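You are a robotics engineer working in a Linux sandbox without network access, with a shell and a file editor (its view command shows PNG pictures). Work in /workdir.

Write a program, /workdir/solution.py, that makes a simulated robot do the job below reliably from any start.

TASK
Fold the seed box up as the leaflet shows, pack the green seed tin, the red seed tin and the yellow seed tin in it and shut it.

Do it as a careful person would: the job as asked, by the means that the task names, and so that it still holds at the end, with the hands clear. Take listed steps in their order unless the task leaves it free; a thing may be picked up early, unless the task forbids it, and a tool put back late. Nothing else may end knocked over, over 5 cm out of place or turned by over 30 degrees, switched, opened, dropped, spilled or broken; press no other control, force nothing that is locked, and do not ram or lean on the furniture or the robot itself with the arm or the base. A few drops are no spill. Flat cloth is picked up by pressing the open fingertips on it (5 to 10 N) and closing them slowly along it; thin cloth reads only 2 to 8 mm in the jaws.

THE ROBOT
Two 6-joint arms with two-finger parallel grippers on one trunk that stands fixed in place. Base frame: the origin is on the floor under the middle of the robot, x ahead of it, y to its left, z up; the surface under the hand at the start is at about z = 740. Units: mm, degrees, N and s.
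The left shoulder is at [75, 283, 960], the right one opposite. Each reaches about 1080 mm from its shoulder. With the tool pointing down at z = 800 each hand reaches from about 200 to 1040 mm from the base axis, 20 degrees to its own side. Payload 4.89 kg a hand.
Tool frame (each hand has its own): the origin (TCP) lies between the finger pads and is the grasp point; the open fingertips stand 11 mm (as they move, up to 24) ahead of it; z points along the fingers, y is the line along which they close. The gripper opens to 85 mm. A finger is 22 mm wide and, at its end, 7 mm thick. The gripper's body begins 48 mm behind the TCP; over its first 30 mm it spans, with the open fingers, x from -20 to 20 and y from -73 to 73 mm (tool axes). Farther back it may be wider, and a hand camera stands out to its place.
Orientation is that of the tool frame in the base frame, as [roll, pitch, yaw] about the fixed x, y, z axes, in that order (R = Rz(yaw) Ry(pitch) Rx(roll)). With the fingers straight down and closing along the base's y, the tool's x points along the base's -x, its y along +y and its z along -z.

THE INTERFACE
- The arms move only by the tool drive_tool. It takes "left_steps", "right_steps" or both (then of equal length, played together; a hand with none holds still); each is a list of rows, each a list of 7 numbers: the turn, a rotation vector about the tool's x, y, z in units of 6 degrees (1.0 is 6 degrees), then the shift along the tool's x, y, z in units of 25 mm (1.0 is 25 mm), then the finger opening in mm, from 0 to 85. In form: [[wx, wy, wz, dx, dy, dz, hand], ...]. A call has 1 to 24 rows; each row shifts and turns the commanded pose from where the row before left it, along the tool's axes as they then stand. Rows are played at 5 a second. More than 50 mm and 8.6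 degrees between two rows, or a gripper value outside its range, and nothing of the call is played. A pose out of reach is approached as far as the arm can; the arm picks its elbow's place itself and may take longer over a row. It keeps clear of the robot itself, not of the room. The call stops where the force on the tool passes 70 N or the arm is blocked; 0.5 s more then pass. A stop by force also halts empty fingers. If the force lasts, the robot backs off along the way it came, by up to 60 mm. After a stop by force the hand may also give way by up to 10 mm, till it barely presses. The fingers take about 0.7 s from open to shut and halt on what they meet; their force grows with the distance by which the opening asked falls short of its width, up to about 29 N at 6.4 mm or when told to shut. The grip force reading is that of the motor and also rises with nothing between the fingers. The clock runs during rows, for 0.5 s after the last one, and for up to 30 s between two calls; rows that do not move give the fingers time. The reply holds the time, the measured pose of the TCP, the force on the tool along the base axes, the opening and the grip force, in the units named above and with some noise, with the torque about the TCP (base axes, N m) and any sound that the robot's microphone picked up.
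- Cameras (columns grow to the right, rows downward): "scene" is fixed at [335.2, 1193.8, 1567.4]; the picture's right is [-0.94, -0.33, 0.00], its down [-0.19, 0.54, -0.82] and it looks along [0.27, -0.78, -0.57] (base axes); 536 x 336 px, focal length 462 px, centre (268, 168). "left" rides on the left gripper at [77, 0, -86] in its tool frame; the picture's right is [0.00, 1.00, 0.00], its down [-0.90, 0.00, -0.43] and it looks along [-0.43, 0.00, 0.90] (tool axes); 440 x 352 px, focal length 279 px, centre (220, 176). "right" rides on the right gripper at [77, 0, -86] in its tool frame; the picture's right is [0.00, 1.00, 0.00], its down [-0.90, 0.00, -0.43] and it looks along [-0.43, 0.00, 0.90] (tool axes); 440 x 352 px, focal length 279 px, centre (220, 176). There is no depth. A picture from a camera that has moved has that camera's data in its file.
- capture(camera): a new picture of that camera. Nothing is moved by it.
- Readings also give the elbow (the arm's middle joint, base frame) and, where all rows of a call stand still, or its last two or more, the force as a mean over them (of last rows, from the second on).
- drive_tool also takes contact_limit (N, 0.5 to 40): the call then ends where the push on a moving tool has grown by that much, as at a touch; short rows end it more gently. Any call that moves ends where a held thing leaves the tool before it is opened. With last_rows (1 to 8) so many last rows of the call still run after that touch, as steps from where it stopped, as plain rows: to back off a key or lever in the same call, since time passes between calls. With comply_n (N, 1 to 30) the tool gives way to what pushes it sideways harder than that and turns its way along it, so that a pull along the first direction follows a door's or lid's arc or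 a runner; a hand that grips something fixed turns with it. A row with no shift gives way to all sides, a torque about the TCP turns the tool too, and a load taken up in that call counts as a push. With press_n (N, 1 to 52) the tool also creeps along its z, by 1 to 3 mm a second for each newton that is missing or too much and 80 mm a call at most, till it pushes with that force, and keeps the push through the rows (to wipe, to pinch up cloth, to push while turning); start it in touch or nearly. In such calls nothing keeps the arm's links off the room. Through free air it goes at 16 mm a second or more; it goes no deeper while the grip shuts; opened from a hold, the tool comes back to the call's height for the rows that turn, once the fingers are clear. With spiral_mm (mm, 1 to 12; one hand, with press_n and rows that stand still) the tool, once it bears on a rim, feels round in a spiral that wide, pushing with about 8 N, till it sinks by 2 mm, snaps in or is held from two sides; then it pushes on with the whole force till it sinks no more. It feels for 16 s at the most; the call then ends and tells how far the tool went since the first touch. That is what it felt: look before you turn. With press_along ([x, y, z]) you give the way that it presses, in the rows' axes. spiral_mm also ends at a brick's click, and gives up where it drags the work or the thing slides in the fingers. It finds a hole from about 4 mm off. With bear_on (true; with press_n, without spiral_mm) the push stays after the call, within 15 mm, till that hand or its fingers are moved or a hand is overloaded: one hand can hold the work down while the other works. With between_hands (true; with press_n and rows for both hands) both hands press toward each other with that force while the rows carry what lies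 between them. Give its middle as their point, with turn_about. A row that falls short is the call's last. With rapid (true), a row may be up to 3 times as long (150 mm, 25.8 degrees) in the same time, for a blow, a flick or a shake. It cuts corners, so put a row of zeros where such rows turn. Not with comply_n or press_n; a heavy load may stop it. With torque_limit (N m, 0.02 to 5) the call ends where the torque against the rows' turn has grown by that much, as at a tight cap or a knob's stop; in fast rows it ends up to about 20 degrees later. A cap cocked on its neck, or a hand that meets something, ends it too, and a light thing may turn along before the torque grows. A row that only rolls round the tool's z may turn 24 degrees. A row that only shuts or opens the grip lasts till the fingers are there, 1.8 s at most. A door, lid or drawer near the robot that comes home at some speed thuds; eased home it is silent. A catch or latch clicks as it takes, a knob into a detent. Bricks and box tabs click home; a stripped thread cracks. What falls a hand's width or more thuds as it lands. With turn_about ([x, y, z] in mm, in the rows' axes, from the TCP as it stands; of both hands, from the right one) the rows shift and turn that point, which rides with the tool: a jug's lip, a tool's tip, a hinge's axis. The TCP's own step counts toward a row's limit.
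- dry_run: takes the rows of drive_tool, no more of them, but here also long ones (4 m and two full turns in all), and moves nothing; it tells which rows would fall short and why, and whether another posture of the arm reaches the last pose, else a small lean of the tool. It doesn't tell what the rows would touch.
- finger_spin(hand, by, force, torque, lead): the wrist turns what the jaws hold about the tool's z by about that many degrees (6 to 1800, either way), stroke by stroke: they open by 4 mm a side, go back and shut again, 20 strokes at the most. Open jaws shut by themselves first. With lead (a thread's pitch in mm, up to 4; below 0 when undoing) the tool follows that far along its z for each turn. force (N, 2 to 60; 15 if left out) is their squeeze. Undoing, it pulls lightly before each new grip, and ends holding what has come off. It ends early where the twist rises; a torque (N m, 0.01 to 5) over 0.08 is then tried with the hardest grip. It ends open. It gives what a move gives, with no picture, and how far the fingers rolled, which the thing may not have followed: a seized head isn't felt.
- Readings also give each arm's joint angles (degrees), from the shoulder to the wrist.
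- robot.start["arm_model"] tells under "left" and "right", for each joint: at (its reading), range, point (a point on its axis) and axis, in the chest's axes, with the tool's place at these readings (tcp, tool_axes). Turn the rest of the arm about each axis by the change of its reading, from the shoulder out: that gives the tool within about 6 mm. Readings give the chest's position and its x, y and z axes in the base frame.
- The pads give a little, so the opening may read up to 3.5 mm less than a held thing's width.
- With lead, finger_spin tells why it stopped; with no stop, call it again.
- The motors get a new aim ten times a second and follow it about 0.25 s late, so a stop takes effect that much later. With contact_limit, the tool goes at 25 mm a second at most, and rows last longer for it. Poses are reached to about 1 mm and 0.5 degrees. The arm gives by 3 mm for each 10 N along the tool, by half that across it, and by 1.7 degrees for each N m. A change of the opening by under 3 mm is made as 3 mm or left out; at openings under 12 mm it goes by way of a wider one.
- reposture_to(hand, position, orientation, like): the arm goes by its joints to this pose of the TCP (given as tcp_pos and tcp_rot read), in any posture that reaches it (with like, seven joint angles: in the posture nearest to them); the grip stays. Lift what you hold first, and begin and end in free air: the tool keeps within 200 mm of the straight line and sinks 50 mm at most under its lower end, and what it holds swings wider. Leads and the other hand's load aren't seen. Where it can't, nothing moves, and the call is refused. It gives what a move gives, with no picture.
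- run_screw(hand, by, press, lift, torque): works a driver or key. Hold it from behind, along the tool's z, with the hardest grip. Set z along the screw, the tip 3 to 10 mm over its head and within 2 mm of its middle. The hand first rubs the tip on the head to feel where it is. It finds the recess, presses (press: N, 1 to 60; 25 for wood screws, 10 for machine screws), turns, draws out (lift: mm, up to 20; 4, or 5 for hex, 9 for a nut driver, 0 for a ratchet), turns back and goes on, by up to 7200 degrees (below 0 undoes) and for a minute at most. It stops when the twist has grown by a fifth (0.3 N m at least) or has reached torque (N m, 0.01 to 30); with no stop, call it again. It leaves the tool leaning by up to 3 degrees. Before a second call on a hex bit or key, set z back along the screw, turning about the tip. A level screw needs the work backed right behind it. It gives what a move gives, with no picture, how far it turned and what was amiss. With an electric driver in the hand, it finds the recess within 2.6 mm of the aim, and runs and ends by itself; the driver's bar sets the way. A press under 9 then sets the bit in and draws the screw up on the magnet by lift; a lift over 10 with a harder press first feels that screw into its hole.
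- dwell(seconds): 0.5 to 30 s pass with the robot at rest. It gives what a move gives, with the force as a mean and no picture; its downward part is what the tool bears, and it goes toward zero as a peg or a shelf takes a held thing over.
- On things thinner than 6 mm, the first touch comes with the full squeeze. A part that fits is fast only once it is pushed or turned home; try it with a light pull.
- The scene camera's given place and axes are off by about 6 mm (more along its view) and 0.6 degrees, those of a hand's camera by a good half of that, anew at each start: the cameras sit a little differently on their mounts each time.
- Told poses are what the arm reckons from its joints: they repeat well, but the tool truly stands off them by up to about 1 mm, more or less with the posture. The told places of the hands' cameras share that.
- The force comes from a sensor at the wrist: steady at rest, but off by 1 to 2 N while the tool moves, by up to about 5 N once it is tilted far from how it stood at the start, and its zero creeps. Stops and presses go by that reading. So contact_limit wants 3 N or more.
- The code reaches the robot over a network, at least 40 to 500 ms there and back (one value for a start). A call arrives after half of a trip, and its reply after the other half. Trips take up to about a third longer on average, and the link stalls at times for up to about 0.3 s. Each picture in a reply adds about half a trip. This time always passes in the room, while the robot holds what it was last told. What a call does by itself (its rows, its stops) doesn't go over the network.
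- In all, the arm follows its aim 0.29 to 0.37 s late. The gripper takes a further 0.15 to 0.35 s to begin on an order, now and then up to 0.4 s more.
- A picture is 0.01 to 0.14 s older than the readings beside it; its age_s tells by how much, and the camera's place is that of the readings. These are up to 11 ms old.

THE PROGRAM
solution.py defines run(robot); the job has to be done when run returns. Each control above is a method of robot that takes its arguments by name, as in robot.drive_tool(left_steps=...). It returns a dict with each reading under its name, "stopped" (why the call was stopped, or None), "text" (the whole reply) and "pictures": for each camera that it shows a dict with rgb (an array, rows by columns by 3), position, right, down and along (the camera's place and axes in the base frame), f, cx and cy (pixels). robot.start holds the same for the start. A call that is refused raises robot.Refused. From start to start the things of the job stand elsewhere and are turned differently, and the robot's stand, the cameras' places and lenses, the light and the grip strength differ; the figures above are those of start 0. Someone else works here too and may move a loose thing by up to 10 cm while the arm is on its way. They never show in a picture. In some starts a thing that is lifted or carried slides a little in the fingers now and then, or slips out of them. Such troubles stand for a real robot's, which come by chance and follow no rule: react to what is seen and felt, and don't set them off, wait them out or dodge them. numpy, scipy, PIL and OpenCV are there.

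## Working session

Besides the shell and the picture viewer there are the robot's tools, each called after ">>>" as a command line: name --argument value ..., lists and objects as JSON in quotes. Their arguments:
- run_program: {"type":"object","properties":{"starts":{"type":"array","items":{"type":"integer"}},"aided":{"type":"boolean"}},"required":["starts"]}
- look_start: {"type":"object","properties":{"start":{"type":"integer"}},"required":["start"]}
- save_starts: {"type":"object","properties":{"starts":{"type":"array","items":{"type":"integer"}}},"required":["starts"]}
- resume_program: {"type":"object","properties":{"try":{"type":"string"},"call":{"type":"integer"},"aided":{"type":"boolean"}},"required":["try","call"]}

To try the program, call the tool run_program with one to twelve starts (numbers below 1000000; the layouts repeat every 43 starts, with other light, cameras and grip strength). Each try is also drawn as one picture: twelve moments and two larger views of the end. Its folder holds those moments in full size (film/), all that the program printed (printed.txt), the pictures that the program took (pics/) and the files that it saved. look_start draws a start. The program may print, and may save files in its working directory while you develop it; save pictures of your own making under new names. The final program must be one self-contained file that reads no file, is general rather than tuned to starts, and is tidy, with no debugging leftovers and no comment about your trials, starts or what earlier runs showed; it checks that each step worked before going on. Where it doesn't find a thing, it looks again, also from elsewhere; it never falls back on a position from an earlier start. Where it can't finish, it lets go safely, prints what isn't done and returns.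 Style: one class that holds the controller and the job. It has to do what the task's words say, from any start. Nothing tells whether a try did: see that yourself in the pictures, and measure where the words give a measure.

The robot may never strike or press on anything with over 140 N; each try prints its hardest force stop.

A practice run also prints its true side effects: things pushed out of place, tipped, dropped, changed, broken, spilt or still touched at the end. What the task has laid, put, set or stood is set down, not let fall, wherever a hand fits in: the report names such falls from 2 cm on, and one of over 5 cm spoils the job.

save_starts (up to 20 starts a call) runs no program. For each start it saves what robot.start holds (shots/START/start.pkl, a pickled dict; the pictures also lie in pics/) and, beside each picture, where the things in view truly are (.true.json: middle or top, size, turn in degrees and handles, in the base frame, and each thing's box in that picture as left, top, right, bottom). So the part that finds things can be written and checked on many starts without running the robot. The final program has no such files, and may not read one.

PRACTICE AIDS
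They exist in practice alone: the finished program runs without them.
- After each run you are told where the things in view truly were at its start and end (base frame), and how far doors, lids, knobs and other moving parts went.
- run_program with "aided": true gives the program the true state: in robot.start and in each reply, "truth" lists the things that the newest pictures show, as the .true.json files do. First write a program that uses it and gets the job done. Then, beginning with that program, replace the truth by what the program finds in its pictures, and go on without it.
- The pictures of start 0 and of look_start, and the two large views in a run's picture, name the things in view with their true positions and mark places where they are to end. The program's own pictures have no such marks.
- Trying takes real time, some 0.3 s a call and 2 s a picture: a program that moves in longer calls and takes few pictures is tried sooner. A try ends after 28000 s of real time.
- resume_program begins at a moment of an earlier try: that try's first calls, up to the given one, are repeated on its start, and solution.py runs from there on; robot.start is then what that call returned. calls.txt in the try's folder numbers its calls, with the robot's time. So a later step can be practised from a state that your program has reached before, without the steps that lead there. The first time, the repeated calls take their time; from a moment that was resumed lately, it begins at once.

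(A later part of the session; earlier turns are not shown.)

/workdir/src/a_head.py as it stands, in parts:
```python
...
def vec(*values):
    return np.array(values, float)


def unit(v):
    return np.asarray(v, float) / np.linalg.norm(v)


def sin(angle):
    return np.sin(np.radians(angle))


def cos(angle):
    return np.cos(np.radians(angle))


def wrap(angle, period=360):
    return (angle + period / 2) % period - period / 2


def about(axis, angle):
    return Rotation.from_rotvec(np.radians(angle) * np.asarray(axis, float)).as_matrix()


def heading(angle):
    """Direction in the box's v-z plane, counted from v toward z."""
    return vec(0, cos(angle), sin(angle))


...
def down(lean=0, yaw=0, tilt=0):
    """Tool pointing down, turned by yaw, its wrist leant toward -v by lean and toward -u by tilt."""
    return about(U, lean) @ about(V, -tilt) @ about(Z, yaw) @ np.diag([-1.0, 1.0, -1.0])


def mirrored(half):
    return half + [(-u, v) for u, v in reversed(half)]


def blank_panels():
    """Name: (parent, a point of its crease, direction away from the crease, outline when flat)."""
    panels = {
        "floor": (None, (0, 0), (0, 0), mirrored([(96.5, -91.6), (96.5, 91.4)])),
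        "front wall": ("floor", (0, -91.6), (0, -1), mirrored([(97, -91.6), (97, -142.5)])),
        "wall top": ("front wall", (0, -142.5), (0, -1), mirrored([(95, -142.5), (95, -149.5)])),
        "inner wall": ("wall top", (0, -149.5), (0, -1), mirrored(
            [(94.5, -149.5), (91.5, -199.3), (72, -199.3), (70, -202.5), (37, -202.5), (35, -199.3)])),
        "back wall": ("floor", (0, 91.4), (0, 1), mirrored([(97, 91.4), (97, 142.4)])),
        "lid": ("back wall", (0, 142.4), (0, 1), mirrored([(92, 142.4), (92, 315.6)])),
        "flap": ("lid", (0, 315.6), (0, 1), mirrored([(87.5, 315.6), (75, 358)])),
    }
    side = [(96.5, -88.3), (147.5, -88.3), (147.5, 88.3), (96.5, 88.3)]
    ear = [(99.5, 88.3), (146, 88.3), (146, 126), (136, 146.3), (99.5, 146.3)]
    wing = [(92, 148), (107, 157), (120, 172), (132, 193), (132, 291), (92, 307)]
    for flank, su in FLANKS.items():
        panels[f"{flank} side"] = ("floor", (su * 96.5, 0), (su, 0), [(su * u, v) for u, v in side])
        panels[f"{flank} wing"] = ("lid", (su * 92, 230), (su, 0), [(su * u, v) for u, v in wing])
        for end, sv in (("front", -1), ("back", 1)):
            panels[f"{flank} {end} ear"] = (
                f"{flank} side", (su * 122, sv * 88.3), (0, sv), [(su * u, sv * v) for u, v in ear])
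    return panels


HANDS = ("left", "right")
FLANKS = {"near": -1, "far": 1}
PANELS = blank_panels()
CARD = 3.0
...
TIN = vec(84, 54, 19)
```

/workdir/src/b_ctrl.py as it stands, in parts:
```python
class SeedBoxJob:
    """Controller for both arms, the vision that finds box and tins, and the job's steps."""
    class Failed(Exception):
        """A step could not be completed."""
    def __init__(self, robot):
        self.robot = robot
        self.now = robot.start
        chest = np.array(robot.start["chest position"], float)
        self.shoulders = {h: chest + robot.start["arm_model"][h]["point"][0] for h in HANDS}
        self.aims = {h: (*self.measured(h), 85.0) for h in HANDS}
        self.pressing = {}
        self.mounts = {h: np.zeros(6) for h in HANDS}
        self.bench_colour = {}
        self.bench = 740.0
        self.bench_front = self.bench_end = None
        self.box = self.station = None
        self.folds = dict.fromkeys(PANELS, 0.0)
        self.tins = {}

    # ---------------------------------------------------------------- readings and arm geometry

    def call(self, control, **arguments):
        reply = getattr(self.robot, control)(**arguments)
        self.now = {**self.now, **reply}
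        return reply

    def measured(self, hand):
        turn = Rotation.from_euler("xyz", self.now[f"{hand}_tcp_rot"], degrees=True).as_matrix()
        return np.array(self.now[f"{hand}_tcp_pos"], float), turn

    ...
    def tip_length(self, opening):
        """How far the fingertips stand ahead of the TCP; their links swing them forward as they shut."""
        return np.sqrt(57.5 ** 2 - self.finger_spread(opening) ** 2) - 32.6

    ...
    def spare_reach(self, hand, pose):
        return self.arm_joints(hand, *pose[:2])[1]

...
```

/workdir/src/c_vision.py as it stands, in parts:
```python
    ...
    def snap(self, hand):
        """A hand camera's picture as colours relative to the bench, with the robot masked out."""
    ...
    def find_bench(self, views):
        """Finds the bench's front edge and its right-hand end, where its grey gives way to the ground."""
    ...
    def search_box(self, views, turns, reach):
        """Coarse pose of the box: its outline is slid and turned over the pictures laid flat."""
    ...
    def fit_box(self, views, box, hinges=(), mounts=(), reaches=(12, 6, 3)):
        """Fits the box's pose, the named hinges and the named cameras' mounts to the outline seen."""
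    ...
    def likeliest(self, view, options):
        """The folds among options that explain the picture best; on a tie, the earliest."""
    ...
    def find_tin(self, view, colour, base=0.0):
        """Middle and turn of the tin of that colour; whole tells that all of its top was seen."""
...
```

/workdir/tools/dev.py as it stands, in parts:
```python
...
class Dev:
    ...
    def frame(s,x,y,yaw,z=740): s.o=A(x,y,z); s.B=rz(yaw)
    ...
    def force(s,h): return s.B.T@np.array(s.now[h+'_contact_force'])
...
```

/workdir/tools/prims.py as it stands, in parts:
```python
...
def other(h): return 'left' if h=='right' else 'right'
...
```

```bash
cd /workdir; cat >> src/b_ctrl.py <<'E'
    # ---------------------------------------------------------------- moving

    def world(self, point):
        return vec(*self.box[:2], self.bench) + about(Z, self.box[2]) @ np.asarray(point, float)

    def local(self, point):
        return about(Z, -self.box[2]) @ (point - self.world((0, 0, 0)))

    def base_pose(self, point, turn, opening=0, touch=(0, 0), span=None):
        """Tool pose that puts the spot touch (tool x, y) of the fingertips, opened to span, on a point."""
        tip = vec(*touch, self.tip_length(opening if span is None else span))
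        return point - turn @ tip, turn, opening

    def pose(self, point, turn, opening=0, touch=(0, 0), span=None):
        """Like base_pose, with point and turn given in the box frame."""
        return self.base_pose(self.world(point), about(Z, self.box[2]) @ turn, opening, touch, span)

    def fingertip(self, hand, touch=(0, 0)):
        tcp, turn = self.measured(hand)
        return self.local(tcp + turn @ vec(*touch, self.tip_length(self.opening(hand))))

    def shifted(self, hand, shift, opening=None):
        tcp, turn, aimed = self.aims[hand]
        return tcp + shift, turn, aimed if opening is None else opening

    def anchor(self, hand):
        """Takes the measured pose for the commanded one, as holds in free air and after a stop."""
        self.aims[hand] = (*self.measured(hand), self.aims[hand][2])

    def interpolate(self, paths, step):
        """Splits the hands' paths into equally many poses, each within one row of the one before."""
        previous, poses = dict(self.aims), {hand: [] for hand in paths}
        for goals in zip(*paths.values()):
            turns = [Rotation.from_matrix(previous[h][1].T @ g[1]).as_rotvec(True) for h, g in zip(paths, goals)]
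            count = int(np.ceil(max(1, *(np.linalg.norm(t) / 8 for t in turns), *(
                np.linalg.norm(g[0] - previous[h][0]) / step for h, g in zip(paths, goals))) - 1e-6))
            for hand, goal, turn in zip(paths, goals, turns):
                tcp, start, _ = previous[hand]
                poses[hand] += [(tcp + (goal[0] - tcp) * k / count, start @ about(turn, k / count), goal[2])
                                for k in range(1, count + 1)]
                previous[hand] = goal
        return poses

    def rows(self, hand, poses):
        rows = []
        for tcp, turn, opening in poses:
            from_tcp, from_turn, _ = self.aims[hand]
            rows.append([*(Rotation.from_matrix(from_turn.T @ turn).as_rotvec(True) / 6).tolist(),
                         *(from_turn.T @ (tcp - from_tcp) / 25).tolist(), float(opening)])
            self.aims[hand] = (tcp, turn, opening)
        return rows

    def drive(self, paths, step=40, carrying=False, **options):
        """Plays the hands' paths together. Tells whether they ran out, not ended by a touch or a slip."""
        poses = self.interpolate(paths, step)
        while any(poses.values()):
            steps = {f"{hand}_steps": self.rows(hand, path[:24]) for hand, path in poses.items()}
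            reply = self.call("drive_tool", **steps, **options)
            stop = reply["stopped"] or ""
            if not stop and "as far as the arm can" not in reply["text"]:
                poses = {hand: path[24:] for hand, path in poses.items()}
                continue
            row = re.search(r"stopped in row (\d+)", reply["text"])
            done = int(row.group(1)) if row else 1
            for hand, path in poses.items():
                self.aims[hand] = (*self.measured(hand), path[min(done, len(path)) - 1][2])
            if "left the tool" in stop and not carrying:
                poses = self.interpolate({hand: path[done - 1:] for hand, path in poses.items()}, step)
            elif "left the tool" in stop or (stop and "contact_limit" in options):
                return False
            else:
                raise self.Failed(stop or "a pose was out of reach")
        return True

    def go(self, hand, *path, **options):
        return self.drive({hand: path}, **options)

    def travel(self, hand, goal, height=85):
        """Up to a safe height, across and down to a pose in free air."""
        def raised(pose):
            tip = pose[0] + pose[1][:, 2] * self.tip_length(pose[2])
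            return pose[0] + Z * max(0, self.bench + height - tip[2]), *pose[1:]

        self.release(hand)
        path = []
        for pose in (raised(self.aims[hand]), raised(goal), goal):
            last = path[-1] if path else self.aims[hand]
            if np.linalg.norm(pose[0] - last[0]) > 1 or abs(pose[1] - last[1]).max() > 0.01 or pose[2] != last[2]:
                path.append(pose)
        if path:
            self.go(hand, *path, goal)
            self.anchor(hand)

    def press(self, hand, path, force, direction, **options):
        """Follows a path while pushing along a direction of the base frame with that force."""
        along = self.aims[hand][1].T @ direction
        self.go(hand, *path, press_n=force, press_along=along.tolist(), **options)
        load = max(0, -direction @ self.now[f"{hand}_contact_force"])
        give = load * (0.28 + 0.25 * abs(direction[2]))
        creep = (self.measured(hand)[0] - self.aims[hand][0]) @ direction + give
        self.aims[hand] = self.shifted(hand, direction * creep)
        return load

    def downward(self, hand):
        """The way to press so that the arm, which gives outward as it gives upward, pushes straight down."""
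        outward = unit((self.aims[hand][0] - self.shoulders[hand]) * (1, 1, 0))
        return -unit(Z + 0.2 * outward)

    def bear_down(self, hand, force, rows=6):
        """Presses down from just above a surface, and keeps pressing until the hand is released."""
        direction = self.downward(hand)
        load = self.press(hand, [self.shifted(hand, 2 * direction)] * rows, force, direction, bear_on=True)
        self.pressing[hand] = direction * (0.6 * force + 8)
        return load > 0.6 * force

    def release(self, hand):
        if hand in self.pressing:
            back = -self.pressing.pop(hand)
            self.go(hand, self.shifted(hand, back), self.shifted(hand, back + 6 * Z), step=8)
            self.anchor(hand)

E
cat > src/d_job.py <<'E'

    def note_tins(self, view):
        """Updates the tins on the bench that this picture shows in full, or shows for the first time."""
        for colour in COLOURS:
            tin = None if colour in self.packed else self.find_tin(view, colour)
            if tin and (tin.whole or colour not in self.tins):
                self.tins[colour] = tin

    def locate(self, views, turns=range(-32, 33, 4), reach=130):
        """Updates the box's pose from pictures; tells whether they showed it well enough."""
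        fits = [self.fit_box(views, start) for start in (self.box, self.search_box(views, turns, reach))]
        fit = fits[1] if fits[1].matched > 1.05 * fits[0].matched else fits[0]
        if fit.good:
            self.box = fit.box
        return fit.good

    def lookout(self, hand, v, height=175, u=0):
        """A pose over the box's middle line, with the camera looking along it from that hand's end."""
        return self.pose((u, v, height), down(yaw=90 if hand == "right" else -90))

    def look(self, hand, v):
        """Finds the box anew from a lookout, else from higher up and further out. Returns the picture."""
        outward = 1 if hand == "left" else -1
        for further, height, u in ((0, 175, 0), (40, 240, -20), (80, 290, -50)):
            self.travel(hand, self.lookout(hand, v + outward * further, height, u))
            view = self.snap(hand)
            self.note_tins(view)
            if self.locate([view]):
                return view
        raise self.Failed("the box can't be made out")

    def measure(self, view, hinge, expected):
        """Reads a hinge's angle from the box's outline; where that doesn't tell, it is taken as expected."""
        angles = sorted(range(0, 121, 15), key=lambda angle: abs(angle - expected))
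        self.folds.update(self.likeliest(view, [{hinge: angle} for angle in [expected] + angles]))
        fit = self.fit_box([view], self.box, [hinge], reaches=(8, 4, 3))
        if fit.good:
            self.box, self.folds = fit.box, fit.folds
        return self.folds[hinge]

    # ---------------------------------------------------------------- setting the work out

    def survey(self):
        """Finds the bench, the blank and the tins from above, and picks the place to work at."""
        for x, y, z in ((540, 250, 1100), (620, 330, 1120), (500, 170, 1060)):
            self.drive({hand: [(vec(x, side * y, z), down(), 85)] * 2 for hand, side in zip(HANDS, (1, -1))})
            views = [self.snap(hand) for hand in HANDS]
            if not self.find_bench(views):
                continue
            for view in views:
                self.note_tins(view)
            self.box = vec(self.bench_front + 190, 150, 0)
            self.box = self.search_box(views, range(-180, 180, 4), 300)
            if self.locate(views[:1], range(-4, 5, 2), 20) and len(self.tins) == len(COLOURS):
                break
        else:
            raise self.Failed("the bench, the blank or a tin was not found")
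        x = self.bench_front + SETBACK
        y = next(y for y in range(260, -200, -5) if self.spare_reach(
            "right", self.base_pose(vec(x, y + 46, self.bench + 70), down())) > 24)
        self.station = vec(x, y, 0)

    def off_station(self, slack):
        return bool((abs(self.box - self.station) > slack * vec(5, 10, 1.5)).any())

    def bring_box(self, slack=1.0):
        """Slides the box to the work place under two fingertips."""
        for _ in range(5):
            if not self.off_station(slack):
                return
            self.clear_tins()
            self.travel("right", self.base_pose(vec(self.station[0], -230, self.bench + 200), down()))
            self.travel("left", self.pose((0, 0, 110), down(), 70))
            if not self.locate([self.snap("left")]):
                self.look("left", 170)
                continue
            self.travel("left", self.pose((0, 0, 62), down(), 70))
            if self.land("left", self.pose((0, 0, 7), down(), 70), 15):
                self.box = vec(*self.station[:2], self.box[2] - np.clip(wrap(self.box[2]), -60, 60))
                goal = self.pose((0, 0, 0), down(), 70)
                lag = self.aims["left"][0] - self.measured("left")[0]
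                goal = (vec(*(goal[0] + lag)[:2], self.aims["left"][0][2]), *goal[1:])
                self.press("left", [goal] * 3, 15, -Z, step=15)
            self.look("left", 170)
        raise self.Failed("the box could not be slid within reach of both hands")

    def calibrate(self):
        """Finds how each camera sits on its mount, from three views of the flat blank."""
        tours = {"left": [((0, 10, 130), down(-15, 70)), ((-30, 150, 280), down()), ((0, 300, 175), down(yaw=-90))],
                 "right": [((-20, 20, 130), down(20, -70)), ((-50, -40, 260), down()), ((0, -110, 175), down(yaw=90))]}
        for _ in range(3):
            views = []
            for hand in reversed(HANDS):
                self.travel(other(hand), self.lookout(other(hand), 360 if hand == "right" else -200))
                for point, turn in tours[hand]:
                    self.travel(hand, self.pose(point, turn, 85))
                    views.append(self.snap(hand))
            fit = self.fit_box(views, self.box, mounts=HANDS, reaches=(16, 10, 6, 3, 3))
            if fit.share > 0.8:
                self.box, self.mounts = fit.box, fit.mounts
                return
            self.look("left", 170)
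            self.bring_box()
        raise self.Failed("the cameras' views of the blank don't agree")

    def set_out(self):
        self.bring_box()
        self.calibrate()

    # ---------------------------------------------------------------- sliding tins

    @staticmethod
    def gap(one, two):
        """Clear distance between rectangles (middle, turn, half sizes); the first may have many middles."""
        gaps = []
        for angle in (one[1], one[1] + 90, two[1], two[1] + 90):
            extent = sum(r[2][0] * abs(cos(angle - r[1])) + r[2][1] * abs(sin(angle - r[1])) for r in (one, two))
            gaps.append(abs((one[0] - two[0]) @ vec(cos(angle), sin(angle))) - extent)
        return np.max(gaps, axis=0)

    @staticmethod
    def patch(box, v, half):
        return box[:2] + v * vec(-sin(box[2]), cos(box[2])), box[2], half

    def footprint(self, box):
        if self.folds["inner wall"] > 80:
            return self.patch(box, 130, (100, 225))
        return self.patch(box, 77, (148, 280))

    def work_area(self):
        """What has to be free of tins: the blank's way to the work place and the fingers' room there."""
        way = [self.footprint(self.box + share * (self.station - self.box)) for share in (0.25, 0.5, 0.75, 1)]
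        return way + [self.patch(self.station, -220, (25, 25)), self.patch(self.station, -45, (185, 95))]

    def neighbours(self, tin):
        return [(t.at, t.turn, TIN[:2] / 2) for t in self.tins.values() if t.colour != tin.colour]

    def graspable(self, tin, spots):
        """Whether the tin, lying at these spots, is in reach and leaves room for the open fingers."""
        near = np.linalg.norm(spots - self.shoulders["right"][:2], axis=-1) < 895
        near &= spots[..., 0] < self.bench_front + 290
        for thing in self.neighbours(tin):
            near &= self.gap((spots, tin.turn, (13, 50)), thing) > 2
        return near & (self.gap((spots, tin.turn, (30, 60)), self.footprint(self.box)) > 10)

    def free_spot(self, tin, keep_off, to_grasp):
        """The nearest fit spot that the tin can be slid to in a straight line, with that spot's cost."""
        spots = np.mgrid[self.bench_front + 55:self.bench_front + 450:12, self.bench_end + 55:150:12].reshape(2, -1).T
        spots = spots[(spots[:, 0] < self.bench_front + 270) | (spots <= tin.at + 1).all(axis=1)]
        way = tin.at + (spots - tin.at) * np.linspace(0, 1, 12)[:, None, None]
        cost = np.linalg.norm(spots - tin.at, axis=1) + (1000 if to_grasp else 40) * ~self.graspable(tin, spots)
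        for thing in self.neighbours(tin) + [self.footprint(self.box)]:
            gaps = self.gap((way, tin.turn, TIN[:2] / 2), thing)
            cost += 30 * (np.minimum(gaps[0], 10) - gaps.min(axis=0)).clip(0) + 6 * (30 - gaps[-1]).clip(0)
        for thing in keep_off:
            cost += 60 * (22 - self.gap((spots, tin.turn, TIN[:2] / 2), thing)).clip(0)
        return spots[cost.argmin()], cost.min()

    def reach_over(self, spot, height):
        """The shut right hand over a spot, tilted to reach far and to stay clear of what stands behind."""
        dx, dy = spot - self.shoulders["right"][:2]
        far = max((np.hypot(dx, dy) - 800) / 4.5, (spot[0] - self.bench_front - 200) / 5)
        turn = about(Z, min(25, np.degrees(np.arctan2(dy, dx)))) @ down(tilt=np.clip(far, 0, 45))
        return self.base_pose(vec(*spot, self.bench + TIN[2]) - turn[:, 2] * height, turn)

    def search_tin(self, colour):
        """Looks over the bench for a tin that is not where it was."""
        for x, y in ((60, -180), (130, -60), (30, -300), (160, -260), (60, 40)):
            self.travel("right", self.base_pose(vec(self.bench_front + x, y, self.bench + 290), down(tilt=10), 85))
            tin = self.find_tin(self.snap("right"), colour)
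            if tin:
                self.tins[colour] = tin
                return
        raise self.Failed(f"the {colour} tin was not found")

    def look_at_tin(self, colour, viewpoint):
        """Looks at a tin from close by. Returns it if it lies in full view about where it was thought to."""
        known = self.tins[colour]
        self.travel("right", (*viewpoint[:2], 85))
        view = self.snap("right")
        self.note_tins(view)
        tin = self.find_tin(view, colour)
        if tin is None:
            self.search_tin(colour)
            return None
        self.tins[colour] = tin
        return tin if tin.whole and np.linalg.norm(tin.at - known.at) < 40 else None

    def slide_tin(self, colour, keep_off=(), to_grasp=False):
        tin = self.look_at_tin(colour, self.reach_over(self.tins[colour].at, 90))
        if tin is None:
            return
        spot = self.free_spot(tin, keep_off, to_grasp)[0]
        self.travel("right", self.reach_over(tin.at, 30), height=0)
        if self.land("right", self.reach_over(tin.at, 5), 8):
            self.press("right", [self.shifted("right", vec(*(spot - tin.at), 0))] * 3, 8, -Z, step=12)
            tin.at = spot
        self.look_at_tin(colour, self.reach_over(tin.at, 90))

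    def clear_tins(self):
        """Slides away the tins that lie in the work area, the one with the easiest way first."""
        for _ in range(9):
            area = self.work_area()
            in_way = [t for t in self.tins.values() if min(self.gap((t.at, t.turn, TIN[:2] / 2), a) for a in area) < 5]
            if not in_way:
                return
            self.slide_tin(min(in_way, key=lambda t: self.free_spot(t, area, False)[1]).colour, area)
        raise self.Failed("a tin stays in the way")

    # ---------------------------------------------------------------- holding the box

    def land(self, hand, above, force):
        """Lowers a hand gently to a pose just above a surface and bears down. Tells whether it was there."""
        if not self.go(hand, above, step=8, contact_limit=6):
            if self.measured(hand)[0][2] > above[0][2] + 5:
                return False
        return self.bear_down(hand, force) and self.measured(hand)[0][2] > above[0][2] - 14

    def pin(self, hand, spot, lean, force, look_from, touch=(0, 0)):
        """Pins the box to the bench with one hand and has the other see where it then lies."""
        worker = other(hand)
        for _ in range(4):
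            self.bring_box(3)
            self.travel(worker, self.lookout(worker, look_from))
            self.travel(hand, self.pose(spot + 60 * Z, down(lean), touch=touch))
            before = self.box
            landed = self.land(hand, self.pose(spot + 5 * Z, down(lean), touch=touch), force)
            self.look(worker, look_from)
            if landed and np.linalg.norm(self.box[:2] - before[:2]) < 12:
                return
            self.travel(hand, self.pose(spot + 90 * Z, down(lean)))
        raise self.Failed("the box could not be held down")

    def repeat(self, what, action, *arguments, tries=3):
        """Runs an action, which tells whether it worked, until it does."""
        if not any(action(*arguments) for _ in range(tries)):
            raise self.Failed(what)

    # ---------------------------------------------------------------- folding

    def catch_edge(self, hand, edge, outward, turn, touch, force):
        """Sets a fingertip down beside a flat panel and pushes on its edge. Tells whether it met it."""
        self.travel(hand, self.pose(edge + 10 * outward + 10 * Z, turn, touch=touch))
        self.go(hand, self.pose(edge + 8 * outward - Z, turn, touch=touch), step=6)
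        inward = about(Z, self.box[2]) @ -outward
        load = self.press(hand, [self.pose(edge - Z, turn, touch=touch)] * 8, force, inward)
        if load > 0.5 * force and abs((self.fingertip(hand, touch) - edge) @ outward) < 12:
            return True
        self.go(hand, self.shifted(hand, -15 * inward), self.shifted(hand, 20 * Z - 15 * inward))
        return False

    def swing(self, hand, name, along, length, radius, peak, turn):
        """Lifts a panel by the friction on its edge and swings it about its crease to the peak angle.

        Returns the poses on that arc by angle, or None if the edge was missed."""
        _, crease, outward, _ = PANELS[name]
        outward = vec(*outward, 0)
        pivot = vec(*crease, 0) * abs(outward) + along * abs(np.cross(outward, Z))
        touch = (-11 * np.sign(turn[:, 0] @ outward), -5 * np.sign(np.round(turn[2, 1], 1)))

        def arc(angle, beyond=0):
            face = outward * (radius * cos(angle) + 1.5 * sin(angle)) + Z * (radius * sin(angle) - 1.5 * cos(angle))
            return self.pose(pivot + 1.5 * Z + face + beyond * outward, turn, touch=touch)

        if self.folds[name] < 15:
            if not self.catch_edge(hand, pivot + length * outward, outward, turn, touch, 20):
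                return None
            out = about(Z, self.box[2]) @ outward
            rise = [self.shifted(hand, length * (out * (cos(a) - 1) + Z * sin(a))) for a in np.linspace(3, 39, 13)]
            self.press(hand, rise, 20, -out * cos(12) - Z * sin(12))
        else:
            self.travel(hand, arc(8, 25))
            self.go(hand, *(arc(a) for a in (8, 25, 40)), step=8)
        self.go(hand, *(arc(a) for a in np.linspace(58, peak, int(peak / 13))))
        self.go(hand, self.shifted(hand, arc(peak)[0] - self.measured(hand)[0]))
        return arc

    def back_off(self, hand, arc, peak, rest):
        self.release(hand)
        self.go(hand, *(arc(a) for a in np.linspace(peak, rest - 15, 5)[1:]), arc(rest - 15, 15))

    def fold_side(self, flank):
        name = f"{flank} side"
        arc = self.swing("left", name, 25, 51, 38, 150, down(-20))
        if arc:
            self.back_off("left", arc, 150, 80)
            self.folds[name] = 80
        return self.measure(self.look("left", 170), name, self.folds[name]) > 65

    def fold_sides(self):
        self.pin("right", vec(0, -25, CARD), 30, 45, 170)
        for flank in FLANKS:
            self.repeat(f"the {flank} side doesn't stay up", self.fold_side, flank)

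    def fold_back_ear(self, flank):
        """Sweeps a back ear inward and pinches it flat on its side, so that it stays clear of the back wall."""
        su, turn = FLANKS[flank], down(-20, -90)

        def sweep(angle, opening=0):
            point = vec(su * (98 - 40 * sin(angle)), 88.3 + 40 * cos(angle), 10)
            return self.pose(point + su * U * (opening / 2 + 3) * (opening > 0), turn, opening)

        def astride(opening, outer):
            return self.pose((su * (outer - opening / 2), 55, 10), turn, opening)

        self.travel("left", sweep(-40))
        self.go("left", *(sweep(a) for a in np.linspace(-25, 60, 7)))
        self.go("left", *(sweep(60, w) for w in (20, 35, 50, 65, 65)), *(sweep(a, 65) for a in np.linspace(70, 135, 7)))
        self.go("left", *(astride(w, 101) for w in (40, 30, 20, 12)), *[astride(0, 94)] * 4)
        pinched = 7 < self.opening("left") < 14
        self.go("left", *(astride(w, 104) for w in (25, 40, 40)), self.pose((su * 84, 75, 70), turn, 40))
        if pinched:
            self.folds[f"{flank} back ear"] = 95
        return pinched

    def fold_front_ear(self, flank):
        """Sweeps a front ear inward so far that it springs back to a little short of square."""
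        su, name, turn = FLANKS[flank], f"{flank} front ear", down(20, tilt=10 * (flank == "far"))

        def sweep(angle):
            return self.pose((su * (96.5 - 42 * sin(angle)), -88.3 - 42 * cos(angle), 12), turn)

        self.travel("right", sweep(-45))
        self.go("right", *(sweep(a) for a in np.linspace(-35, 128, 12)))
        self.go("right", *(sweep(a) for a in (100, 72, 45)))
        self.folds[name] = 73
        return self.measure(self.look("right", -110), name, 73) > 45

    def fold_ears(self):
        for flank in FLANKS:
            self.repeat(f"the {flank} back ear doesn't stay folded", self.fold_back_ear, flank)
        self.travel("left", self.pose((0, 100, 110), down(-25)))
        self.pin("left", vec(0, 40, CARD), -25, 35, -110)
        self.clear_tins()
        for flank in FLANKS:
            self.repeat(f"the {flank} front ear doesn't stay folded", self.fold_front_ear, flank)

    @staticmethod
    def on_inner_wall(wall, top, inner):
        """A point on the inner wall's outer face, given the angles of the front wall's three creases."""
        last = wall + top + inner
        spot = 51 * heading(wall) + 7 * heading(wall + top) + 35 * heading(last) + 1.5 * heading(last - 90)
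        return vec(0, -91.6 - spot[1], 1.5 + spot[2])

    def raise_front_wall(self):
        """Lifts the front wall by its free edge and creases it, so that a finger can get under it."""
        touch = (-11, 0)
        if not self.catch_edge("right", vec(0, -199.3, 0), -V, down(yaw=90), touch, 12):
            self.look("right", -110)
            return False
        rise = np.cumsum([0.5, 0.7, 1, 1, 1.5, 1.5] + [2] * 8)
        self.press("right", [self.shifted("right", z * Z) for z in rise], 12, about(Z, self.box[2]) @ V)
        self.go("right", *(self.pose((0, v, z), down(lean, 90), touch=touch)
                           for v, z, lean in ((-180, 34, 0), (-168, 44, 5), (-150, 51, 12))), step=4)
        for angles, inner, step in (((30, 50, 70, 85, 95), 50, 5), ((80, 60, 40, 20), 30, 15)):
            self.go("right", *(self.pose(self.on_inner_wall(a, 20, inner), down(15, 90), touch=touch)
                               for a in angles), step=step)
        self.go("right", self.shifted("right", about(Z, self.box[2]) @ vec(0, -25, 10)))
        self.folds.update({"front wall": 43, "wall top": 5, "inner wall": 15})
        return self.measure(self.look("right", -130), "front wall", 43) > 28

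    def roll_inner_wall(self):
        """Pushes the front wall up, rolls the inner wall over the ears and pinches it into its slots."""
        def astride(z, opening, front=-94.5):
            return self.pose((0, front + max(opening, 12) / 2, z), down(), opening, span=max(opening, 12))

        self.travel("right", self.pose((0, -215, 70), down(8), 60, (0, 37)), height=130)
        self.go("right", *(self.pose(self.on_inner_wall(a, 20, 45), down(8), 60, (0, 37))
                           for a in (20, 35, 50, 65, 80, 92)), step=8)
        self.go("right", *(self.pose(self.on_inner_wall(92, top, inner), down(8), 60, (0, 33))
                           for top, inner in ((35, 55), (50, 60))), step=5)
        self.go("right", *(astride(z, w) for z, w in ((36, 46), (26, 40), (15, 36), (5, 35), (5, 35))), step=4)
        for front in (-96, -101):
            self.go("right", *(astride(5, w, front) for w in (27, 27, 19, 19, 0, 0, 0)))
            if self.opening("right") < 13:
                break
        self.go("right", *[astride(5, 0)] * 3)
        locked = 7 < self.opening("right") < 13
        self.go("right", *[self.pose((0, -86, 12), down(), 40)] * 3, self.pose((0, -86, 95), down(), 40))
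        shut = {"front wall": 90, "wall top": 80, "inner wall": 100, "near side": 90, "far side": 90,
                "near front ear": 90, "far front ear": 90}
        sprung = {"front wall": 50, "wall top": 50, "inner wall": 35}
        self.folds.update(shut if locked else sprung)
        self.folds.update(self.likeliest(self.look("right", -110), [shut, sprung] if locked else [sprung, shut]))
        return self.folds["front wall"] > 80

    def seat_tabs(self):
        self.travel("right", self.pose((0, -87.5, 70), down()))
        seated = self.land("right", self.pose((0, -87.5, 61), down()), 28) and self.fingertip("right")[2] < 56
        self.release("right")
        self.folds.update({"wall top": 90, "inner wall": 90})
        return seated

    def fold_front(self):
        self.repeat("the front wall doesn't rise", self.raise_front_wall)
        self.repeat("the inner wall doesn't lock", self.roll_inner_wall, tries=4)
        self.repeat("the tabs don't go home", self.seat_tabs)

    def fold_wing(self, flank):
        """Folds a wing flat onto the lid and holds it there, after which it stands about square."""
        name = f"{flank} wing"
        arc = self.swing("left", name, 240, 40, 32, 165, down(-20))
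        if arc:
            self.bear_down("left", 15, rows=8 if flank == "near" else 16)
            self.back_off("left", arc, 165, 90)
            self.folds[name] = 94
        return self.measure(self.look("left", 300), name, self.folds[name]) > 80

    def fold_flap(self):
        """Creases the flap only to square: its spring against the inner wall is what keeps the lid shut."""
        arc = self.swing("left", "flap", 0, 42.4, 32, 96, down(yaw=-90))
        if arc:
            self.back_off("left", arc, 96, 40)
            self.folds["flap"] = 47
        return self.measure(self.look("left", 300), "flap", self.folds["flap"]) > 30

    def fold_lid_flaps(self):
        self.travel("right", self.lookout("right", -110))
        self.pin("right", vec(0, 185, CARD), 30, 45, 300)
        for flank in FLANKS:
            self.repeat(f"the {flank} wing doesn't stay folded", self.fold_wing, flank)
        self.repeat("the flap doesn't stay creased", self.fold_flap)

    def lift_lid(self):
        """Takes the lid by its near wing and swings it up with the back wall, then lets it sink back."""
        def swung(angle, opening=0):
            turn = about(U, angle)
            return self.pose(BACK_CREASE + turn @ (vec(-91.5, 235, 12) - BACK_CREASE), turn @ down(-40, -90), opening)

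        self.travel("left", swung(0, 40))
        self.go("left", *[swung(0)] * 3)
        raised = 1.5 < self.opening("left") < 6
        if raised:
            self.go("left", *(swung(a) for a in np.linspace(6, 90, 15)))
            self.call("dwell", seconds=3)
            raised = self.opening("left") > 1.5
            self.go("left", *(swung(a) for a in np.linspace(83, 42, 7)))
        self.go("left", *[self.shifted("left", 0, 40)] * 3)
        self.go("left", self.shifted("left", -80 * self.aims["left"][1][:, 2]))
        if raised:
            self.folds["back wall"] = 35
        return raised

    def fold_back_wall(self):
        self.pin("right", vec(30, 30, CARD), 33, 30, 300)
        self.repeat("the back wall doesn't rise", self.lift_lid)
        self.go("left", self.pose((0, 270, 270), down(-10, -45)), self.pose((0, 370, 230), down(-30)))

    # ---------------------------------------------------------------- packing

    def grasp_pose(self, tin, height, opening):
        turn = down(yaw=wrap(tin.turn - 45, 180) + 45)
        return self.base_pose(vec(*tin.at, self.bench + height), turn, opening, span=TIN[1])

    def lies_packed(self, tin):
        """Whether the tin lies on the floor, clear of the other tins and of the way of the wings and flap."""
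        turn = tin.turn - self.box[2]
        u, v, _ = self.local(vec(*tin.at, 0))
        half_u, half_v = abs(about(Z, turn)[:2, :2]) @ TIN[:2] / 2
        apart = all(self.gap((tin.at, tin.turn, TIN[:2] / 2), self.packed_place(c)) > -3 for c in self.packed)
        return tin.whole and apart and abs(u) + half_u < 90 and -79 < v - half_v and v + half_v < 89

    def packed_place(self, colour):
        u, v, turn = self.packed[colour]
        return self.world((u, v, 0))[:2], self.box[2] + turn, TIN[:2] / 2

    def pack_tin(self, colour):
        tin = self.tins[colour]
        if not self.graspable(tin, tin.at):
            self.slide_tin(colour, to_grasp=True)
            return False
        tin = self.look_at_tin(colour, self.grasp_pose(tin, 90, 85))
        if tin is None or not self.graspable(tin, tin.at):
            return False
        self.go("right", self.grasp_pose(tin, 30, 78))
        if not self.go("right", self.grasp_pose(tin, 5, 78), step=8, contact_limit=6):
            return False
        self.go("right", *[self.grasp_pose(tin, 5, 0)] * 3)
        if abs(self.opening("right") - TIN[1]) > 5:
            self.go("right", *[self.shifted("right", 0, 78)] * 3)
            return False
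        u, v, turn = SLOTS[colour]

        def over(at, height, opening=0):
            return self.pose((u, at, height), down(yaw=turn), opening, span=TIN[1])

        way = [self.grasp_pose(tin, 34, 0), over(-160, 34), over(-160, 70), over(v, 70), over(v, 34)]
        if self.go("right", *way, carrying=True):
            self.go("right", over(v, CARD + 4), step=5, carrying=True, contact_limit=6)
        self.go("right", *[self.shifted("right", 0, 63)] * 3)
        self.travel("right", over(v, 90, 63))
        tin = self.find_tin(self.snap("right"), colour, CARD)
        if tin is None or not self.lies_packed(tin):
            raise self.Failed("tin lost")
        self.packed[colour] = (*self.local(vec(*tin.at, 0))[:2], tin.turn - self.box[2])
        del self.tins[colour]
        return True

    def pack(self):
        self.look("right", -110)
        for colour in COLOURS:
            self.repeat(f"the {colour} tin is not in the box", self.pack_tin, colour, tries=10)

    # ---------------------------------------------------------------- shutting

    @staticmethod
    def on_lid(wall, lid, radius):
        """A point on the lid's outer face, radius from its crease, given the back wall's and lid's angles."""
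        return BACK_CREASE + 51 * heading(wall) + radius * heading(wall + lid) + 1.5 * heading(wall + lid - 90)

    def on_flap(self, lid, flap):
        return self.on_lid(90, lid, 173.2) - 1.5 * heading(lid) + 25 * heading(90 + lid + flap) + 1.5 * heading(lid + flap)

    def span_lid(self, lid, play=0):
        """The open left hand with one finger on the lid and the other behind the back wall."""
        spot = self.on_lid(90, lid, 72)
        lean = -np.degrees(np.arccos(min(0.97, (92.9 + play - spot[1]) / 79)))
        return self.pose(spot, down(lean), 79, (0, -39.5))

    def lower_lid(self):
        """The left hand pushes the lid up and over from behind while the right holds the front wall."""
        self.travel("right", self.pose((0, -87.5, 75), down(42), touch=(0, -6.5)))
        if not self.land("right", self.pose((0, -87.5, 57), down(42), touch=(0, -6.5)), 20):
            return False
        behind = [self.pose(self.on_lid(*spot), down(-55), touch=(0, -7)) for spot in (
            (18, 0, 190), (20, 0, 79), (35, 0, 79), (50, 0, 79), (65, 0, 79), (80, 3, 79), (90, 8, 79), (91, 30, 79))]
        self.go("left", self.pose((0, 370, 190), down(-35)), *behind[:2])
        self.go("left", *behind[2:], step=12)
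        self.go("left", *(self.pose(self.on_lid(91, 30, 79), down(-55), w, (0, -7 - w / 2))
                          for w in (15, 30, 45, 60, 79, 79)))
        self.go("left", *(self.span_lid(*spot) for spot in ((40, 4), (46, 3), (52, 2), (58, 2))), step=5)
        self.release("right")
        self.go("right", self.pose((0, -115, 80), down(42), touch=(0, 6.5)), self.pushing((0, -150, 100)))
        self.anchor("right")
        self.go("left", *(self.span_lid(lid, 0.5) for lid in (64, 70, 73)), step=5)
        return True

    def pushing(self, point):
        return self.pose(point, down(33), touch=(0, 6.5))

    def tuck_flap(self):
        """The right fingertip bends the flap past square and leads it down behind the front wall."""
        self.go("right", *(self.pushing(self.on_flap(70, flap)) for flap in (30, 45, 60, 75)), step=8)
        self.go("right", *(self.pushing(self.on_flap(70, flap) + 5 * V) for flap in (90, 100, 108)), step=4)
        bent = ((72, 107), (75, 106), (78, 104))
        self.drive({"left": [self.span_lid(lid + 3) for lid, _ in bent],
                    "right": [self.pushing(self.on_flap(*angles) + 5 * V) for angles in bent]}, step=4)
        self.drive({"left": [self.span_lid(lid) for lid in (83, 85, 87)],
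                    "right": [self.pushing((0, v, 63.5)) for v in (-76, -77, -78)]}, step=2)
        self.go("right", self.pushing((0, -84, 64)), self.pushing((0, -115, 80)))
        self.go("left", *(self.span_lid(lid) for lid in (89, 92)), step=2)

    def shut_lid(self):
        if self.lower_lid():
            self.tuck_flap()
            self.travel("right", self.pose((0, -62, 85), down(33), touch=(0, -6.5)))
            self.go("right", self.pose((0, -62, 51), down(33), touch=(0, -6.5)), step=4, contact_limit=12)
            back = about(Z, self.box[2]) @ V
            self.go("left", *[self.shifted("left", 4 * back + Z, 85)] * 3, self.shifted("left", 30 * back + 90 * Z, 85))
            self.go("left", self.pose((0, 330, 230), down(-30)))
            self.folds.update({"back wall": 89, "lid": 91, "flap": 88})
        self.travel("right", self.pose((0, -170, 110), down(20)))
        view = self.look("right", -160)
        states = [{"back wall": wall, "lid": lid, "flap": flap} for wall, lid, flap in (
            (89, 91, 88), (87, 82, 90), (76, 57, 55), (62, 40, 52), (50, 20, 48), (35, 0, 48))]
        self.folds.update(self.likeliest(view, states))
        return self.folds["lid"] > 86

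    def shut(self):
        self.look("right", -110)
        self.repeat("the lid doesn't stay shut", self.shut_lid)

    # ---------------------------------------------------------------- the job

    def let_go(self):
        """Takes both hands off the work."""
        for hand in HANDS:
            try:
                self.release(hand)
                self.go(hand, *[self.shifted(hand, 0, min(85, self.opening(hand) + 12))] * 3)
                self.go(hand, self.shifted(hand, -70 * self.aims[hand][1][:, 2]))
            except (self.Failed, self.robot.Refused) as error:
                print(f"The {hand} hand could not draw back: {error}")

    def run(self):
        steps = [("finding the things", self.survey), ("setting the blank out", self.set_out),
                 ("folding the sides", self.fold_sides), ("folding the ears", self.fold_ears),
                 ("folding the front wall", self.fold_front), ("folding the lid's wings and flap", self.fold_lid_flaps),
                 ("raising the back wall", self.fold_back_wall), ("packing the tins", self.pack),
                 ("shutting the lid", self.shut)]
        for index, (_, step) in enumerate(steps):
            try:
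                step()
            except (self.Failed, self.robot.Refused) as error:
                self.let_go()
                print(f"Stopped: {error}. Not done: {', '.join(name for name, _ in steps[index:])}.")
                return
        print("The box is folded, packed and shut.")


def run(robot):
    SeedBoxJob(robot).run()
E
python3 - <<'E'
import re
p='/workdir/src/a_head.py'; s=open(p).read()
s=s.replace('def mirrored(half):','def other(hand):\n    return "left" if hand == "right" else "right"\n\n\ndef mirrored(half):')
s+='''COLOURS = ("green", "red", "yellow")
SLOTS = {"green": (0, 46, 0), "red": (40, -30, 90), "yellow": (-40, -30, 90)}
BACK_CREASE = vec(0, 91.4, CARD / 2)
SETBACK = 112
'''
open(p,'w').write(s)
p='/workdir/src/b_ctrl.py'; s=open(p).read()
s=s.replace("        self.tins = {}\n","        self.tins = {}\n        self.packed = {}\n")
open(p,'w').write(s)
E
grep -h "left the tool\|as far as" -r runs/*/printed.txt | cut -c1-200 | sort | uniq -c | sort -rn | head -5
```

```text
      2    >> ['stopped in row 4 (left hand): the held thing left the tool; the commanded pose is now the ']
      2    >> ['right hand out of reach, approached as far as the arm can: row 5 (row 5: joint 3 at its en']
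      2    >> ['right hand out of reach, approached as far as the arm can: row 5 (row 5: joint 3 at its en', 'stops so far: 1, the hardest at 70 N']
      2    >> ['right hand out of reach, approached as far as the arm can: row 11 (row 11: joint 3 at its ']
      1    >> ['stopped in row 2 (right hand): the held thing left the tool; the commanded pose is now the']
```

```bash
cd /workdir; ls; wc -l src/*
```

```text
exp
pics
runs
shots
solution.py
src
start0
tmp
tools
   93 src/a_head.py
  212 src/b_ctrl.py
  254 src/c_vision.py
  602 src/d_job.py
 1161 total
```

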